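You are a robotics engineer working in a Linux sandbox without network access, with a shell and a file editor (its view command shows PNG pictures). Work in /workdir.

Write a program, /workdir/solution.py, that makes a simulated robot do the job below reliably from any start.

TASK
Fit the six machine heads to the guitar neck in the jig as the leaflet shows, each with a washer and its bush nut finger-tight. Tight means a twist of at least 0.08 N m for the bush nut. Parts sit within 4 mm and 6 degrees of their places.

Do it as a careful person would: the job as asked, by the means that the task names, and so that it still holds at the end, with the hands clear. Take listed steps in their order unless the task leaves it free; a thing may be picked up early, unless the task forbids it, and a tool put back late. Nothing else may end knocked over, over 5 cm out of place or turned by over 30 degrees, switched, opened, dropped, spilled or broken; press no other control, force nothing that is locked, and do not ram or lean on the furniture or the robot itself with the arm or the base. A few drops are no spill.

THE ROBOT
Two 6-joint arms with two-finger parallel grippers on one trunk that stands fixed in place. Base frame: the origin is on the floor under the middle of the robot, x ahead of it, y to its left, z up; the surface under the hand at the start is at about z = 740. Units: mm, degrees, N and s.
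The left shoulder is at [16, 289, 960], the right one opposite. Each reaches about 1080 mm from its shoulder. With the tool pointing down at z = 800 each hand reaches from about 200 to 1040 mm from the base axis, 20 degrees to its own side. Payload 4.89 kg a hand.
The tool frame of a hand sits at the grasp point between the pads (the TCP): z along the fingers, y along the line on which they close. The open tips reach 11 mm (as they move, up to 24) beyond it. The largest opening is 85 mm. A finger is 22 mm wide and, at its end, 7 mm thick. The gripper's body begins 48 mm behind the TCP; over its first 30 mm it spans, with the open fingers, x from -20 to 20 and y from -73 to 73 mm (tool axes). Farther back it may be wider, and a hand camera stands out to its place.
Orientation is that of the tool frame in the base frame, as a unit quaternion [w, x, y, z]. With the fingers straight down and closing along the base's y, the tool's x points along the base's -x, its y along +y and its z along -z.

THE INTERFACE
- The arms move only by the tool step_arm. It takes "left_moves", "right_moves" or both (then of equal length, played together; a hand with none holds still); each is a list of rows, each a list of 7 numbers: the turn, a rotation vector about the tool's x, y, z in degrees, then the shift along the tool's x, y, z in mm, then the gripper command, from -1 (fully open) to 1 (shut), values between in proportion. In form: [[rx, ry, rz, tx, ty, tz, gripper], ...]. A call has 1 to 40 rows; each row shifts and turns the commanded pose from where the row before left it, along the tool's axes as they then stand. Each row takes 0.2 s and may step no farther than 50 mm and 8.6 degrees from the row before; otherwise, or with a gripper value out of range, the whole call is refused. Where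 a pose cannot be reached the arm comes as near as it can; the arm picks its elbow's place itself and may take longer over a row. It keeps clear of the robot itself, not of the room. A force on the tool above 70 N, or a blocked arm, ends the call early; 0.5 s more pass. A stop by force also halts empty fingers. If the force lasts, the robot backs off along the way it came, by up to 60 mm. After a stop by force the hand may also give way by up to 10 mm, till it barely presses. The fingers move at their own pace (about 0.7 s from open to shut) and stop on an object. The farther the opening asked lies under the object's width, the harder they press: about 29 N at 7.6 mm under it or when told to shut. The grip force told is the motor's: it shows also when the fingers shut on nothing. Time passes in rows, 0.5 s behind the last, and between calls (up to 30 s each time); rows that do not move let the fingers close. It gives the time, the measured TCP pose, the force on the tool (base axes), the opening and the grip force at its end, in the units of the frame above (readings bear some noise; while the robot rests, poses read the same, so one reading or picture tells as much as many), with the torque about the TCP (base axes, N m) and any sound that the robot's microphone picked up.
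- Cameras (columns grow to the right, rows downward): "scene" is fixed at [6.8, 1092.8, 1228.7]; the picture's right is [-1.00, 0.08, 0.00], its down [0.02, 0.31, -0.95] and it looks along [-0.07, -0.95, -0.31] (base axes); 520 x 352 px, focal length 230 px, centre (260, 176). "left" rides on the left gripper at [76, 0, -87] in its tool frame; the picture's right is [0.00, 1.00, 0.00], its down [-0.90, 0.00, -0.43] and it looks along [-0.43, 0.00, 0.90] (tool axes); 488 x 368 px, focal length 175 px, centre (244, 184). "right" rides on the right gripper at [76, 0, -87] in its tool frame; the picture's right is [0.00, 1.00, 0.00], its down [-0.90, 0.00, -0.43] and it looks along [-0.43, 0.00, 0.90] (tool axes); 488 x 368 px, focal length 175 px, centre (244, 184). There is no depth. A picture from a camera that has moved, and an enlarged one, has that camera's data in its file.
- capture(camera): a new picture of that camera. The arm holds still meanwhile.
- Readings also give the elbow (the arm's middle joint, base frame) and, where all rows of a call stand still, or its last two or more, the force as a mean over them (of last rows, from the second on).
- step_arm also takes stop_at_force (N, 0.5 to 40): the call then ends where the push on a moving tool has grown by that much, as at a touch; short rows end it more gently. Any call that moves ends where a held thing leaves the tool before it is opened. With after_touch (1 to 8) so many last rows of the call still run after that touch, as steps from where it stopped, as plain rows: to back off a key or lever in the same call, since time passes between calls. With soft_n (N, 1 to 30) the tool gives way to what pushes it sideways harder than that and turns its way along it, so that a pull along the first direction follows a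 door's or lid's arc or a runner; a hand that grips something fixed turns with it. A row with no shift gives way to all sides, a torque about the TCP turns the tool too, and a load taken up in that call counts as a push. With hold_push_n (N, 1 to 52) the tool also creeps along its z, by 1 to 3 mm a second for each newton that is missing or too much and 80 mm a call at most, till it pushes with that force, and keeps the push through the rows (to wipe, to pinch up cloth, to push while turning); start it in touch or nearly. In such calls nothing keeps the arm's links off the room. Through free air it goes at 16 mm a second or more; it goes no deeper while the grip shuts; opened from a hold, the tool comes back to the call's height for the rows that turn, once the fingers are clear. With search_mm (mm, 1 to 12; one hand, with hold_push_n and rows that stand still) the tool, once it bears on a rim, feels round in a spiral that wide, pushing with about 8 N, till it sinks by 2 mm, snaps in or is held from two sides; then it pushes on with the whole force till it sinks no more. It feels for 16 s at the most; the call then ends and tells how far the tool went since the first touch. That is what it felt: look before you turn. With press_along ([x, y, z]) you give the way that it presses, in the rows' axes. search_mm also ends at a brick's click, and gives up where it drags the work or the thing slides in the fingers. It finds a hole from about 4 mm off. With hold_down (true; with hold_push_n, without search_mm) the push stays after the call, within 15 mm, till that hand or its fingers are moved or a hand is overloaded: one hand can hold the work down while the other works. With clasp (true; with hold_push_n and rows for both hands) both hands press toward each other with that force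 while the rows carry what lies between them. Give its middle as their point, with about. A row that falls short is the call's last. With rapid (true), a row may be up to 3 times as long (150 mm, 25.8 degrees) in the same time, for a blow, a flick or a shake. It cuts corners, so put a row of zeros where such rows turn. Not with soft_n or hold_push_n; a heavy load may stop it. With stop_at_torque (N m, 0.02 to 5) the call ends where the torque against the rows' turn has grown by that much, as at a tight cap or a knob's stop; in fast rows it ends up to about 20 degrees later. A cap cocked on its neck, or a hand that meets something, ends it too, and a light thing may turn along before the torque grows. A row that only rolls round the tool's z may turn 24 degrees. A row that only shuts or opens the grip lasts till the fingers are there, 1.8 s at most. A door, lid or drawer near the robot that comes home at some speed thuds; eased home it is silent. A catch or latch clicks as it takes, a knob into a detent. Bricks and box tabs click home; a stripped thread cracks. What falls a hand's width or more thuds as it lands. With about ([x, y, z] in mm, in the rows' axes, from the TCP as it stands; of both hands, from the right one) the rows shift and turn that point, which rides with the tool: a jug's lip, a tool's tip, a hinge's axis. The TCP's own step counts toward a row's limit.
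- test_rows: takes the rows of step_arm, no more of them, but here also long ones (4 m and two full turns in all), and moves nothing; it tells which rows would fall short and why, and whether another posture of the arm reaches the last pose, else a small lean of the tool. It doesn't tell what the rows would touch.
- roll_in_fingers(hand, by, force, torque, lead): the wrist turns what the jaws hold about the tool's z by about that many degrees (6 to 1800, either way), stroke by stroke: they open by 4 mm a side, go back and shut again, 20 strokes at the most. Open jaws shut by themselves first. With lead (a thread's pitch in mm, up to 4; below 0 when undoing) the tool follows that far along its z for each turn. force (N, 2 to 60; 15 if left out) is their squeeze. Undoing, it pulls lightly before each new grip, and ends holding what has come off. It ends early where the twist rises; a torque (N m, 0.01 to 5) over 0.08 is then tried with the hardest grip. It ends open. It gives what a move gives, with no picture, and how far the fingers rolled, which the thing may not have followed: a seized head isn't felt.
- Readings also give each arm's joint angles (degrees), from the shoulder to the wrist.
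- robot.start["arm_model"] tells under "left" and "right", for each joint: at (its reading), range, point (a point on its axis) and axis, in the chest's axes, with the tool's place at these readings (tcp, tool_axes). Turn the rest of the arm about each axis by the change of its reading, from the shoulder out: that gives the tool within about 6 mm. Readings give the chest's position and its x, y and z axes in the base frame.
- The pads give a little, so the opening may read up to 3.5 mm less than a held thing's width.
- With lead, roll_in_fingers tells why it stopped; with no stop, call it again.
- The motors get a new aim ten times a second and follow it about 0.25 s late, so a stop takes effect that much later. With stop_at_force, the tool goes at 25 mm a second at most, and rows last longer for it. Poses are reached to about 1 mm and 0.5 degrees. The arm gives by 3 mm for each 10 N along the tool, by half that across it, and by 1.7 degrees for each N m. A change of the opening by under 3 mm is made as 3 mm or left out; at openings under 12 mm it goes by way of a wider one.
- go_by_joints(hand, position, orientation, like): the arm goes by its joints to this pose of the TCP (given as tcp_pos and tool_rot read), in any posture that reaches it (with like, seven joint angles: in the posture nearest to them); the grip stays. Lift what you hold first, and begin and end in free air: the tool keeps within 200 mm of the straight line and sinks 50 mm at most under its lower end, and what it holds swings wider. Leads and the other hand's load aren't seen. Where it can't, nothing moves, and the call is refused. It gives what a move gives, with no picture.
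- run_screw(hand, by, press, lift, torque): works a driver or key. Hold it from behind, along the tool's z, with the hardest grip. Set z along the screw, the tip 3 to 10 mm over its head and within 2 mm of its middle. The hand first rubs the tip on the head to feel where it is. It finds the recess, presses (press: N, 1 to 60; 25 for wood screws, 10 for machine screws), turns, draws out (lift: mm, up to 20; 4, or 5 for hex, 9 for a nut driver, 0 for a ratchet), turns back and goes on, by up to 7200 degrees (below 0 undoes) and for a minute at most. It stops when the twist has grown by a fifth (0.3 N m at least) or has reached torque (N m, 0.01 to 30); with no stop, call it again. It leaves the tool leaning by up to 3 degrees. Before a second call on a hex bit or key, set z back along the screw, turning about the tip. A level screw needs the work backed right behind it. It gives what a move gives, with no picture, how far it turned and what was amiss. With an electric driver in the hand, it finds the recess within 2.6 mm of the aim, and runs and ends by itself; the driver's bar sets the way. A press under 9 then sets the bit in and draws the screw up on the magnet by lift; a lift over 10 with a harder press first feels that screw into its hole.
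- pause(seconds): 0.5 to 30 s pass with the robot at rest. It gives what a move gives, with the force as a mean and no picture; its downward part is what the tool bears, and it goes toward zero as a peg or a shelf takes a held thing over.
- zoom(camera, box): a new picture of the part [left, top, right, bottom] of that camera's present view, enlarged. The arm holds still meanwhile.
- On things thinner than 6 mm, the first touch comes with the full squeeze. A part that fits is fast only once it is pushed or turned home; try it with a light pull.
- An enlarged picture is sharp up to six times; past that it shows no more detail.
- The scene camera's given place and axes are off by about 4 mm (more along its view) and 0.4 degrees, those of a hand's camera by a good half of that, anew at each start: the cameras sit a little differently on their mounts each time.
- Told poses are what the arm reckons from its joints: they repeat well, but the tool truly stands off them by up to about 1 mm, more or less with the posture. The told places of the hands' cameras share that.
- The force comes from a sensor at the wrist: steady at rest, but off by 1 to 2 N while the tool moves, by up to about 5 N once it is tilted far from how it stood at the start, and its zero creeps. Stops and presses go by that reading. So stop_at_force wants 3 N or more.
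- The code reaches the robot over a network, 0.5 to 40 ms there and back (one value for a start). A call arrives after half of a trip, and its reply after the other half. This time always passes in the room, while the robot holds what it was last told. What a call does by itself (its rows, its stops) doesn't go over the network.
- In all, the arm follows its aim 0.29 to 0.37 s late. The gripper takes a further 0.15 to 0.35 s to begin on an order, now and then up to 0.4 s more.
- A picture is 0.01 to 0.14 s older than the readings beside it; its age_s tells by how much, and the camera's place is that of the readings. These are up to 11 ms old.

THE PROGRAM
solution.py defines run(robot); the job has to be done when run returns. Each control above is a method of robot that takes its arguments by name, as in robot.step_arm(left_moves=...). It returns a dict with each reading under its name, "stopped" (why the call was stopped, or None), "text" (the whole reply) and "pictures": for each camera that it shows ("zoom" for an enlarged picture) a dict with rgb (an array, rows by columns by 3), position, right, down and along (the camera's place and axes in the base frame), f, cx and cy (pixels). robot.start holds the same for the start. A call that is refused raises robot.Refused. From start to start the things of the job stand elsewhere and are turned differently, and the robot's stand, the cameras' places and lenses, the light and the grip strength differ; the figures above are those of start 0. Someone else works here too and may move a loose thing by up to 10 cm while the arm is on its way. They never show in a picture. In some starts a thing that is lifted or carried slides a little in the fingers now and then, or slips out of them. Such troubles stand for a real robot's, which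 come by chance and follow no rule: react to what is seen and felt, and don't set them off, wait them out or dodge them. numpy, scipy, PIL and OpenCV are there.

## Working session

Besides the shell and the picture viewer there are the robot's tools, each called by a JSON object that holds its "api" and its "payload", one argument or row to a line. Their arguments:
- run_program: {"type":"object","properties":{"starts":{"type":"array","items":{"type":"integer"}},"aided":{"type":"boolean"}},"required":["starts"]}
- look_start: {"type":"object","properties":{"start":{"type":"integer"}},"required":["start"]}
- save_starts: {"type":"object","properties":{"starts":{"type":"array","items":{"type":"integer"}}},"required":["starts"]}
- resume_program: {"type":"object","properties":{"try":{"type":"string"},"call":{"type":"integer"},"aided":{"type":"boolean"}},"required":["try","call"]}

Start 0 reads:
time: 0.0
left_tcp_pos: [548.9, 113.7, 1003.0]
left_tool_rot: [0.0, 0.0, 1.0, 0.0]
left_ft_force: [0.0, 0.0, 0.0]
left_torque: [0.0, 0.0, 0.0]
left_gripper_width: 85.1
left_gripper_force: 0.1
left_joint angles: [18.7, 12.4, 0.0, 96.9, 109.4, 90.0, 18.7]
left_elbow: [144.0, 384.0, 1374.9]
right_tcp_pos: [538.0, -355.6, 1073.6]
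right_tool_rot: [0.001, -0.002, 1.0, -0.001]
right_ft_force: [0.0, 0.0, 0.0]
right_torque: [0.0, 0.0, 0.0]
right_gripper_width: 85.1
right_gripper_force: 0.0
right_joint angles: [-8.5, -3.1, 0.0, 103.2, 100.2, 90.1, -8.6]
right_elbow: [39.1, -410.0, 1384.0]
chest position: [-0.1, 0.1, 960.0]
chest axes: [[1.0, 0.0004, 0.0], [-0.0004, 1.0, 0.0], [0.0, 0.0, 1.0]]
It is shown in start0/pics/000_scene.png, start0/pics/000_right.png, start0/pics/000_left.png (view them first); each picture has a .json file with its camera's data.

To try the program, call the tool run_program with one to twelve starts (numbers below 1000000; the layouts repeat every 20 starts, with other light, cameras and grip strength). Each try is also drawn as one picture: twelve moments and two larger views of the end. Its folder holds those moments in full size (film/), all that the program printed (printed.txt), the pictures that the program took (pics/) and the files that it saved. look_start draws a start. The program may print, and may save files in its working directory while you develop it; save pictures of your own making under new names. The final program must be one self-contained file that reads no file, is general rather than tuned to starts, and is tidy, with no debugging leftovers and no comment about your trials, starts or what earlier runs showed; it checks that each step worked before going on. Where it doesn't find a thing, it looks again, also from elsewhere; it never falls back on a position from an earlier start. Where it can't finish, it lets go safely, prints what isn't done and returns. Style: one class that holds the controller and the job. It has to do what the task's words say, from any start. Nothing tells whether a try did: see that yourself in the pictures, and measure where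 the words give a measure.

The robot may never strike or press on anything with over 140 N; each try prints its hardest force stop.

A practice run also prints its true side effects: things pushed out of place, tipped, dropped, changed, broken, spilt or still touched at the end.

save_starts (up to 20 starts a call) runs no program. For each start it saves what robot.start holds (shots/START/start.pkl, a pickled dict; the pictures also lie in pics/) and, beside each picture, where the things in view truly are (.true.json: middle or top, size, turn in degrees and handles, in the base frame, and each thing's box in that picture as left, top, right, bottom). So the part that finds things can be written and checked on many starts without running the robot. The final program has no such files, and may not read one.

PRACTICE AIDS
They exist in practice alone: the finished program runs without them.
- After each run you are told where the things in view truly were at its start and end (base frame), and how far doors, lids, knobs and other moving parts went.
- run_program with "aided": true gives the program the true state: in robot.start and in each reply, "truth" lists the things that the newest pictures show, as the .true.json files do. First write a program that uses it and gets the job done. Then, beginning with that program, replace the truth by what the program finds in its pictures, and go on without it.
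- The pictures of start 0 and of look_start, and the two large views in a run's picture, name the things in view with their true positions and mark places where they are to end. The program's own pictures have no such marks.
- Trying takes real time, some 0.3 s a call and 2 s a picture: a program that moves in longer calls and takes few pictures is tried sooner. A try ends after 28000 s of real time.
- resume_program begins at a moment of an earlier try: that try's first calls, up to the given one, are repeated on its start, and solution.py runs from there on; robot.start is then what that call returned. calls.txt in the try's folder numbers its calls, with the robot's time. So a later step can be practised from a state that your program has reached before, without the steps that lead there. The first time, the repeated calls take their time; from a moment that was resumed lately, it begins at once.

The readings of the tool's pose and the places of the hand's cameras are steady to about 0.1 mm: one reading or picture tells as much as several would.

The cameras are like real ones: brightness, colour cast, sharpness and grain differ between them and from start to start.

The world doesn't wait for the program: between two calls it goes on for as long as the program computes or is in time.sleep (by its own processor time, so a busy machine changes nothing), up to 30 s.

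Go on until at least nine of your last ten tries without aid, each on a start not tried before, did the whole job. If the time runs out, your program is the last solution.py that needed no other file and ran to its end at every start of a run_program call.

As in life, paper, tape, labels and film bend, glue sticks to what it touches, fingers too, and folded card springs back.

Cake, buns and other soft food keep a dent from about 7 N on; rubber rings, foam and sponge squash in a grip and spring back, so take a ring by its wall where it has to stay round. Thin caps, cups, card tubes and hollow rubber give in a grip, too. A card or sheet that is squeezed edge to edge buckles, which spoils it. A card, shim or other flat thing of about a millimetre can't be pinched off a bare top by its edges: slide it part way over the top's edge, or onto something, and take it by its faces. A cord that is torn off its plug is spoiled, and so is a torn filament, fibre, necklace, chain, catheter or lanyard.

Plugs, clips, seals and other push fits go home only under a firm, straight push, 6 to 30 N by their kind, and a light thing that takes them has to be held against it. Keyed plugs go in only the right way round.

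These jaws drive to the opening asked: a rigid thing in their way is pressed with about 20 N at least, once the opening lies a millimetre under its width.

```bash
cd /workdir; ls -laR . | head -50; cat start0/pics/*.json; nproc; free -g
```

```text
.:
total 16
drwxr-xr-x  4 agent agent 4096 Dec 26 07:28 .
drwxr-xr-x 22 root  root  4096 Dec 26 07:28 ..
drwxr-xr-x  2 agent agent 4096 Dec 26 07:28 pics
drwxr-xr-x  3 agent agent 4096 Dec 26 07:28 start0

./pics:
total 8
drwxr-xr-x 2 agent agent 4096 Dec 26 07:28 .
drwxr-xr-x 4 agent agent 4096 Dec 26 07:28 ..

./start0:
total 12
drwxr-xr-x 3 agent agent 4096 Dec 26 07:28 .
drwxr-xr-x 4 agent agent 4096 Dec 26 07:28 ..
drwxr-xr-x 2 agent agent 4096 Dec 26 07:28 pics

./start0/pics:
total 832
drwxr-xr-x 2 agent agent   4096 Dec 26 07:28 .
drwxr-xr-x 3 agent agent   4096 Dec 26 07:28 ..
-rw-r--r-- 1 agent agent    194 Jan  1  1970 000_left.json
-rw-r--r-- 1 agent agent 293932 Jan  1  1970 000_left.png
-rw-r--r-- 1 agent agent    195 Jan  1  1970 000_right.json
-rw-r--r-- 1 agent agent 241517 Jan  1  1970 000_right.png
-rw-r--r-- 1 agent agent    194 Jan  1  1970 000_scene.json
-rw-r--r-- 1 agent agent 294790 Jan  1  1970 000_scene.png
{"position": [473.5, 114.1, 1089.4], "right": [-0.0014, 1.0, -0.0004], "down": [0.9027, 0.0015, 0.4303], "along": [0.4303, 0.0003, -0.9027], "f": 175.1, "cx": 244.0, "cy": 184.0, "age_s": 0.036}{"position": [462.6, -355.4, 1159.4], "right": [-0.0038, 1.0, -0.0015], "down": [0.9024, 0.0041, 0.4309], "along": [0.4309, 0.0003, -0.9024], "f": 175.1, "cx": 244.0, "cy": 184.0, "age_s": 0.022}{"position": [6.8, 1092.8, 1228.7], "right": [-0.997, 0.0775, 0.0], "down": [0.0239, 0.3075, -0.9512], "along": [-0.0738, -0.9484, -0.3084], "f": 229.8, "cx": 260.0, "cy": 176.0, "age_s": 0.101}2
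               total        used        free      shared  buff/cache   available
Mem:               3           0           3           0           0           3
Swap:              0           0           0
```

View /workdir/start0/pics/000_scene.png

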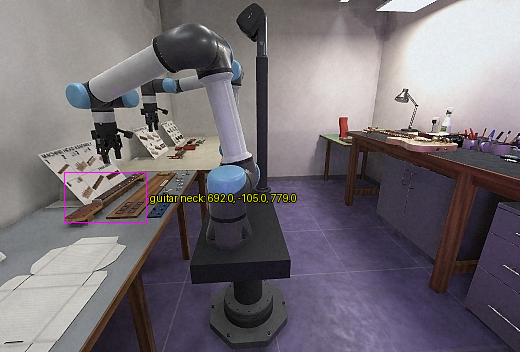

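View /workdir/start0/pics/000_right.png

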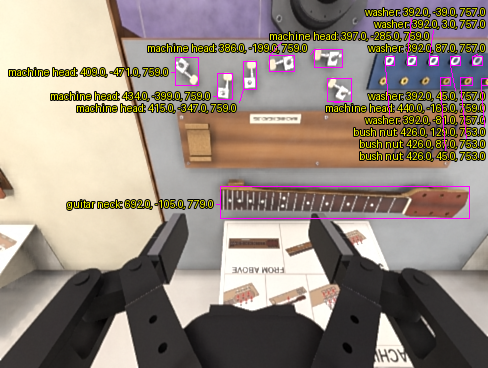

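View /workdir/start0/pics/000_left.png

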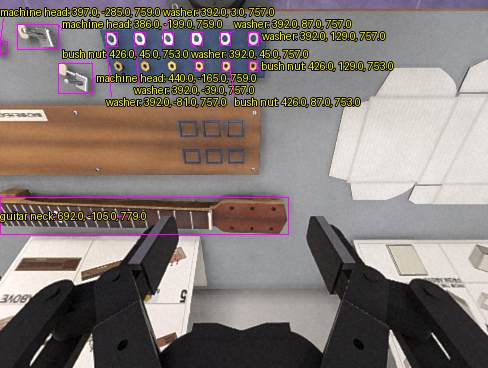

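{"api": "save_starts", "payload": {
  "starts": [0,1,2,3,4,5,6,7,8,9,10,11,12,13,14,15,16,17,18,19]
}}

```text
shots/0: start.pkl, pics/000_scene.true.json, pics/000_right.true.json, pics/000_left.true.json
shots/1: start.pkl, pics/000_scene.true.json, pics/000_right.true.json, pics/000_left.true.json
shots/2: start.pkl, pics/000_scene.true.json, pics/000_right.true.json, pics/000_left.true.json
shots/3: start.pkl, pics/000_scene.true.json, pics/000_right.true.json, pics/000_left.true.json
shots/4: start.pkl, pics/000_scene.true.json, pics/000_right.true.json, pics/000_left.true.json
shots/5: start.pkl, pics/000_scene.true.json, pics/000_right.true.json, pics/000_left.true.json
shots/6: start.pkl, pics/000_scene.true.json, pics/000_right.true.json, pics/000_left.true.json
shots/7: start.pkl, pics/000_scene.true.json, pics/000_right.true.json, pics/000_left.true.json
shots/8: start.pkl, pics/000_scene.true.json, pics/000_right.true.json, pics/000_left.true.json
shots/9: start.pkl, pics/000_scene.true.json, pics/000_right.true.json, pics/000_left.true.json
shots/10: start.pkl, pics/000_scene.true.json, pics/000_right.true.json, pics/000_left.true.json
shots/11: start.pkl, pics/000_scene.true.json, pics/000_right.true.json, pics/000_left.true.json
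shots/12: start.pkl, pics/000_scene.true.json, pics/000_right.true.json, pics/000_left.true.json
shots/13: start.pkl, pics/000_scene.true.json, pics/000_right.true.json, pics/000_left.true.json
shots/14: start.pkl, pics/000_scene.true.json, pics/000_right.true.json, pics/000_left.true.json
shots/15: start.pkl, pics/000_scene.true.json, pics/000_right.true.json, pics/000_left.true.json
shots/16: start.pkl, pics/000_scene.true.json, pics/000_right.true.json, pics/000_left.true.json
shots/17: start.pkl, pics/000_scene.true.json, pics/000_right.true.json, pics/000_left.true.json
shots/18: start.pkl, pics/000_scene.true.json, pics/000_right.true.json, pics/000_left.true.json
shots/19: start.pkl, pics/000_scene.true.json, pics/000_right.true.json, pics/000_left.true.json
```

```bash
cd /workdir; ls -R shots | head -40; ls pics | head; python3 -V; python3 -c "import cv2,scipy,numpy;print(cv2.__version__,scipy.__version__,numpy.__version__)"; pip list 2>/dev/null
```

```text
shots:
0
1
10
11
12
13
14
15
16
17
18
19
2
3
4
5
6
7
8
9

shots/0:
pics
start.pkl

shots/0/pics:
000_left.json
000_left.png
000_left.true.json
000_right.json
000_right.png
000_right.true.json
000_scene.json
000_scene.png
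000_scene.true.json

shots/1:
pics
start.pkl
Python 3.13.15
4.12.0 1.16.1 2.3.5
```

```bash
cd /workdir; cat shots/0/pics/000_right.true.json; echo; cat shots/0/pics/000_left.true.json; echo; cat shots/0/pics/000_scene.true.json; python3 -c "
import pickle
d=pickle.load(open('shots/0/start.pkl','rb'))
for k,v in d.items():
    if k=='pictures':
        for c,p in v.items(): print(c,{a:(b if a!='rgb' else b.shape) for a,b in p.items()})
    else: print(k,':',v)
"
```

```text
{"time_s": 0.0, "things": [{"name": "guitar neck", "centre": [692.0, -105.0, 779.0], "size": [625.0, 80.0, 27.0], "yaw": -92.0, "tilt": 0, "foot_top_z": [766.0, 793.0], "box": [220, 186, 469, 218]}, {"name": "machine head", "centre": [386.0, -199.0, 759.0], "size": [27.0, 47.0, 38.0], "yaw": 177.0, "tilt": 0, "foot_top_z": [740.0, 778.0], "box": [314, 49, 342, 67]}, {"name": "washer", "centre": [392.0, 129.0, 757.0], "size": [15.0, 15.0, 1.0], "yaw": -90.0, "tilt": 0, "foot_top_z": [756.0, 757.0]}, {"name": "machine head", "centre": [440.0, -165.0, 759.0], "size": [27.0, 47.0, 38.0], "yaw": 153.0, "tilt": 0, "foot_top_z": [740.0, 778.0], "box": [327, 78, 351, 101]}, {"name": "washer", "centre": [392.0, 87.0, 757.0], "size": [15.0, 15.0, 1.0], "yaw": -90.0, "tilt": 0, "foot_top_z": [756.0, 757.0], "box": [472, 56, 482, 65]}, {"name": "machine head", "centre": [397.0, -285.0, 759.0], "size": [27.0, 47.0, 38.0], "yaw": -164.0, "tilt": 0, "foot_top_z": [740.0, 778.0], "box": [269, 55, 294, 71]}, {"name": "washer", "centre": [392.0, 45.0, 757.0], "size": [15.0, 15.0, 1.0], "yaw": -90.0, "tilt": 0, "foot_top_z": [756.0, 757.0], "box": [450, 56, 460, 65]}, {"name": "machine head", "centre": [409.0, -471.0, 759.0], "size": [27.0, 47.0, 38.0], "yaw": -40.0, "tilt": 0, "foot_top_z": [740.0, 778.0], "box": [175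, 57, 198, 85]}, {"name": "washer", "centre": [392.0, 3.0, 757.0], "size": [15.0, 15.0, 1.0], "yaw": -90.0, "tilt": 0, "foot_top_z": [756.0, 757.0], "box": [429, 56, 438, 65]}, {"name": "machine head", "centre": [415.0, -347.0, 759.0], "size": [27.0, 47.0, 38.0], "yaw": 95.0, "tilt": 0, "foot_top_z": [740.0, 778.0], "box": [243, 61, 256, 89]}, {"name": "washer", "centre": [392.0, -39.0, 757.0], "size": [15.0, 15.0, 1.0], "yaw": -90.0, "tilt": 0, "foot_top_z": [756.0, 757.0], "box": [407, 56, 416, 65]}, {"name": "machine head", "centre": [434.0, -399.0, 759.0], "size": [27.0, 47.0, 38.0], "yaw": 82.0, "tilt": 0, "foot_top_z": [740.0, 778.0], "box": [217, 73, 232, 99]}, {"name": "washer", "centre": [392.0, -81.0, 757.0], "size": [15.0, 15.0, 1.0], "yaw": -90.0, "tilt": 0, "foot_top_z": [756.0, 757.0], "box": [385, 56, 394, 65]}, {"name": "bush nut", "centre": [426.0, 129.0, 753.0], "size": [11.0, 13.0, 10.0], "yaw": -90.0, "tilt": 0, "foot_top_z": [748.0, 757.0], "box": [481, 78, 488, 85]}, {"name": "bush nut", "centre": [426.0, 87.0, 753.0], "size": [11.0, 13.0, 10.0], "yaw": -90.0, "tilt": 0, "foot_top_z": [748.0, 757.0], "box": [460, 77, 472, 85]}, {"name": "bush nut", "centre": [426.0, 45.0, 753.0], "size": [11.0, 13.0, 10.0], "yaw": -90.0, "tilt": 0, "foot_top_z": [748.0, 757.0], "box": [440, 77, 450, 85]}]}
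{"time_s": 0.0, "things": [{"name": "guitar neck", "centre": [692.0, -105.0, 779.0], "size": [625.0, 80.0, 27.0], "yaw": -92.0, "tilt": 0, "foot_top_z": [766.0, 793.0], "box": [0, 197, 288, 234]}, {"name": "machine head", "centre": [386.0, -199.0, 759.0], "size": [27.0, 47.0, 38.0], "yaw": 177.0, "tilt": 0, "foot_top_z": [740.0, 778.0], "box": [17, 24, 58, 49]}, {"name": "washer", "centre": [392.0, 129.0, 757.0], "size": [15.0, 15.0, 1.0], "yaw": -90.0, "tilt": 0, "foot_top_z": [756.0, 757.0], "box": [248, 32, 258, 45]}, {"name": "machine head", "centre": [440.0, -165.0, 759.0], "size": [27.0, 47.0, 38.0], "yaw": 153.0, "tilt": 0, "foot_top_z": [740.0, 778.0], "box": [58, 63, 92, 93]}, {"name": "washer", "centre": [392.0, 87.0, 757.0], "size": [15.0, 15.0, 1.0], "yaw": -90.0, "tilt": 0, "foot_top_z": [756.0, 757.0], "box": [220, 32, 230, 45]}, {"name": "machine head", "centre": [397.0, -285.0, 759.0], "size": [27.0, 47.0, 38.0], "yaw": -164.0, "tilt": 0, "foot_top_z": [740.0, 778.0], "box": [0, 41, 7, 54]}, {"name": "washer", "centre": [392.0, 45.0, 757.0], "size": [15.0, 15.0, 1.0], "yaw": -90.0, "tilt": 0, "foot_top_z": [756.0, 757.0], "box": [191, 32, 202, 45]}, {"name": "machine head", "centre": [409.0, -471.0, 759.0], "size": [27.0, 47.0, 38.0], "yaw": -40.0, "tilt": 0, "foot_top_z": [740.0, 778.0]}, {"name": "washer", "centre": [392.0, 3.0, 757.0], "size": [15.0, 15.0, 1.0], "yaw": -90.0, "tilt": 0, "foot_top_z": [756.0, 757.0], "box": [163, 32, 173, 45]}, {"name": "machine head", "centre": [415.0, -347.0, 759.0], "size": [27.0, 47.0, 38.0], "yaw": 95.0, "tilt": 0, "foot_top_z": [740.0, 778.0]}, {"name": "washer", "centre": [392.0, -39.0, 757.0], "size": [15.0, 15.0, 1.0], "yaw": -90.0, "tilt": 0, "foot_top_z": [756.0, 757.0], "box": [134, 32, 145, 45]}, {"name": "machine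 head", "centre": [434.0, -399.0, 759.0], "size": [27.0, 47.0, 38.0], "yaw": 82.0, "tilt": 0, "foot_top_z": [740.0, 778.0]}, {"name": "washer", "centre": [392.0, -81.0, 757.0], "size": [15.0, 15.0, 1.0], "yaw": -90.0, "tilt": 0, "foot_top_z": [756.0, 757.0], "box": [106, 32, 117, 46]}, {"name": "bush nut", "centre": [426.0, 129.0, 753.0], "size": [11.0, 13.0, 10.0], "yaw": -90.0, "tilt": 0, "foot_top_z": [748.0, 757.0], "box": [249, 61, 257, 71]}, {"name": "bush nut", "centre": [426.0, 87.0, 753.0], "size": [11.0, 13.0, 10.0], "yaw": -90.0, "tilt": 0, "foot_top_z": [748.0, 757.0], "box": [222, 61, 230, 71]}, {"name": "bush nut", "centre": [426.0, 45.0, 753.0], "size": [11.0, 13.0, 10.0], "yaw": -90.0, "tilt": 0, "foot_top_z": [748.0, 757.0], "box": [195, 61, 203, 71]}]}
{"time_s": 0.0, "things": [{"name": "guitar neck", "centre": [692.0, -105.0, 779.0], "size": [625.0, 80.0, 27.0], "yaw": -92.0, "tilt": 0, "foot_top_z": [766.0, 793.0], "box": [64, 172, 146, 222]}, {"name": "machine head", "centre": [386.0, -199.0, 759.0], "size": [27.0, 47.0, 38.0], "yaw": 177.0, "tilt": 0, "foot_top_z": [740.0, 778.0]}, {"name": "washer", "centre": [392.0, 129.0, 757.0], "size": [15.0, 15.0, 1.0], "yaw": -90.0, "tilt": 0, "foot_top_z": [756.0, 757.0]}, {"name": "machine head", "centre": [440.0, -165.0, 759.0], "size": [27.0, 47.0, 38.0], "yaw": 153.0, "tilt": 0, "foot_top_z": [740.0, 778.0]}, {"name": "washer", "centre": [392.0, 87.0, 757.0], "size": [15.0, 15.0, 1.0], "yaw": -90.0, "tilt": 0, "foot_top_z": [756.0, 757.0]}, {"name": "machine head", "centre": [397.0, -285.0, 759.0], "size": [27.0, 47.0, 38.0], "yaw": -164.0, "tilt": 0, "foot_top_z": [740.0, 778.0]}, {"name": "washer", "centre": [392.0, 45.0, 757.0], "size": [15.0, 15.0, 1.0], "yaw": -90.0, "tilt": 0, "foot_top_z": [756.0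, 757.0]}, {"name": "machine head", "centre": [409.0, -471.0, 759.0], "size": [27.0, 47.0, 38.0], "yaw": -40.0, "tilt": 0, "foot_top_z": [740.0, 778.0]}, {"name": "washer", "centre": [392.0, 3.0, 757.0], "size": [15.0, 15.0, 1.0], "yaw": -90.0, "tilt": 0, "foot_top_z": [756.0, 757.0]}, {"name": "machine head", "centre": [415.0, -347.0, 759.0], "size": [27.0, 47.0, 38.0], "yaw": 95.0, "tilt": 0, "foot_top_z": [740.0, 778.0]}, {"name": "washer", "centre": [392.0, -39.0, 757.0], "size": [15.0, 15.0, 1.0], "yaw": -90.0, "tilt": 0, "foot_top_z": [756.0, 757.0]}, {"name": "machine head", "centre": [434.0, -399.0, 759.0], "size": [27.0, 47.0, 38.0], "yaw": 82.0, "tilt": 0, "foot_top_z": [740.0, 778.0]}, {"name": "washer", "centre": [392.0, -81.0, 757.0], "size": [15.0, 15.0, 1.0], "yaw": -90.0, "tilt": 0, "foot_top_z": [756.0, 757.0]}, {"name": "bush nut", "centre": [426.0, 129.0, 753.0], "size": [11.0, 13.0, 10.0], "yaw": -90.0, "tilt": 0, "foot_top_z": [748.0, 757.0]}, {"name": "bush nut", "centre": [426.0, 87.0, 753.0], "size": [11.0, 13.0, 10.0], "yaw": -90.0, "tilt": 0, "foot_top_z": [748.0, 757.0]}, {"name": "bush nut", "centre": [426.0, 45.0, 753.0], "size": [11.0, 13.0, 10.0], "yaw": -90.0, "tilt": 0, "foot_top_z": [748.0, 757.0]}]}stopped : None
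text : time: 0.0
left_tcp_pos: [548.9, 113.7, 1003.0]
left_tool_rot: [0.0, 0.0, 1.0, 0.0]
left_ft_force: [0.0, 0.0, 0.0]
left_torque: [0.0, 0.0, 0.0]
left_gripper_width: 85.1
left_gripper_force: 0.1
left_joint angles: [18.7, 12.4, 0.0, 96.9, 109.4, 90.0, 18.7]
left_elbow: [144.0, 384.0, 1374.9]
right_tcp_pos: [538.0, -355.6, 1073.6]
right_tool_rot: [0.001, -0.002, 1.0, -0.001]
right_ft_force: [0.0, 0.0, 0.0]
right_torque: [0.0, 0.0, 0.0]
right_gripper_width: 85.1
right_gripper_force: 0.0
right_joint angles: [-8.5, -3.1, 0.0, 103.2, 100.2, 90.1, -8.6]
right_elbow: [39.1, -410.0, 1384.0]
chest position: [-0.1, 0.1, 960.0]
chest axes: [[1.0, 0.0004, 0.0], [-0.0004, 1.0, 0.0], [0.0, 0.0, 1.0]]
time : 0.0
left_tcp_pos : [548.9, 113.7, 1003.0]
left_tool_rot : [0.0, 0.0, 1.0, 0.0]
left_ft_force : [0.0, 0.0, 0.0]
left_torque : [0.0, 0.0, 0.0]
left_gripper_width : 85.1
left_gripper_force : 0.1
left_joint angles : [18.7, 12.4, 0.0, 96.9, 109.4, 90.0, 18.7]
left_elbow : [144.0, 384.0, 1374.9]
right_tcp_pos : [538.0, -355.6, 1073.6]
right_tool_rot : [0.001, -0.002, 1.0, -0.001]
right_ft_force : [0.0, 0.0, 0.0]
right_torque : [0.0, 0.0, 0.0]
right_gripper_width : 85.1
right_gripper_force : 0.0
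right_joint angles : [-8.5, -3.1, 0.0, 103.2, 100.2, 90.1, -8.6]
right_elbow : [39.1, -410.0, 1384.0]
chest position : [-0.1, 0.1, 960.0]
chest axes : [[1.0, 0.0004, 0.0], [-0.0004, 1.0, 0.0], [0.0, 0.0, 1.0]]
scene {'position': array([   6.8, 1092.8, 1228.7]), 'right': array([-0.997 ,  0.0775,  0.    ]), 'down': array([ 0.0239,  0.3075, -0.9512]), 'along': array([-0.0738, -0.9484, -0.3084]), 'f': 229.8, 'cx': 260.0, 'cy': 176.0, 'age_s': 0.101, 'rgb': (352, 520, 3)}
right {'position': array([ 462.6, -355.4, 1159.4]), 'right': array([-0.0038,  1.    , -0.0015]), 'down': array([0.9024, 0.0041, 0.4309]), 'along': array([ 4.309e-01,  3.000e-04, -9.024e-01]), 'f': 175.1, 'cx': 244.0, 'cy': 184.0, 'age_s': 0.022, 'rgb': (368, 488, 3)}
left {'position': array([ 473.5,  114.1, 1089.4]), 'right': array([-1.4e-03,  1.0e+00, -4.0e-04]), 'down': array([0.9027, 0.0015, 0.4303]), 'along': array([ 4.303e-01,  3.000e-04, -9.027e-01]), 'f': 175.1, 'cx': 244.0, 'cy': 184.0, 'age_s': 0.036, 'rgb': (368, 488, 3)}
arm_model : {'left': {'at': [18.65, 12.43, 0.0, 96.92, 109.36, 90.01, 18.66], 'range': [[-170.0, 170.0], [-95.0, 112.0], [0.0, 0.0], [2.0, 164.0], [-66.0, 273.0], [-170.0, 170.0], [-175.0, 175.0]], 'point': [[60.0, 420.0, 0.0], [15.9, 289.2, 0.0], [15.9, 289.2, 0.0], [144.4, 384.1, 415.0], [494.9, 265.8, 285.2], [454.3, 145.5, 285.2], [549.0, 113.5, 185.2]], 'axis': [[0.0, 0.0, -1.0], [0.3198, 0.9475, 0.0], [0.0, 0.0, 0.0], [0.3198, 0.9475, 0.0], [-0.3198, -0.9475, 0.0], [0.9475, -0.3198, 0.0002], [-0.0003, -0.0002, 1.0]], 'slides': [False, False, False, False, False, False, False], 'tcp': [549.1, 113.6, 43.1], 'tool_axes': [[-1.0, -0.0002, -0.0003], [-0.0002, 1.0, 0.0002], [0.0003, 0.0002, -1.0]]}, 'right': {'at': [-8.46, -3.09, 0.0, 103.22, 100.2, 90.05, -8.61], 'range': [[-170.0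, 170.0], [-95.0, 112.0], [0.0, 0.0], [2.0, 164.0], [-66.0, 273.0], [-170.0, 170.0], [-175.0, 175.0]], 'point': [[60.0, -420.0, 0.0], [80.3, -283.5, 0.0], [80.3, -283.5, 0.0], [38.4, -409.7, 424.4], [420.1, -466.5, 355.4], [438.8, -340.9, 355.4], [537.8, -355.7, 255.5]], 'axis': [[0.0, 0.0, 1.0], [0.1471, 0.9891, 0.0], [0.0, 0.0, 0.0], [0.1471, 0.9891, 0.0], [-0.1471, -0.9891, 0.0], [-0.9891, 0.1471, -0.0011], [0.0009, -0.0011, -1.0]], 'slides': [False, False, False, False, False, False, False], 'tcp': [537.9, -355.8, 113.5], 'tool_axes': [[-1.0, -0.0026, -0.0009], [-0.0026, 1.0, -0.0011], [0.0009, -0.0011, -1.0]]}}
```

```bash
cd /workdir; mkdir -p tmp; cat > tmp/mont.py <<'E'
import cv2,numpy as np,sys
def mont(ims,cols):
    h=max(i.shape[0] for i in ims); w=max(i.shape[1] for i in ims)
    rows=(len(ims)+cols-1)//cols
    o=np.zeros((rows*h,cols*w,3),np.uint8)
    for k,i in enumerate(ims):
        o[(k//cols)*h:(k//cols)*h+i.shape[0],(k%cols)*w:(k%cols)*w+i.shape[1]]=i
    return o
if __name__=='__main__':
    cv2.imwrite(sys.argv[1],mont([cv2.imread(f) for f in sys.argv[3:]],int(sys.argv[2])))
E
for b in 0 1 2 3; do f=""; for i in 0 1 2 3 4; do s=$((b*5+i)); f="$f shots/$s/pics/000_right.png shots/$s/pics/000_left.png shots/$s/pics/000_scene.png"; done; python3 tmp/mont.py tmp/m$b.png 3 $f; done
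```

```text
(no output)
```

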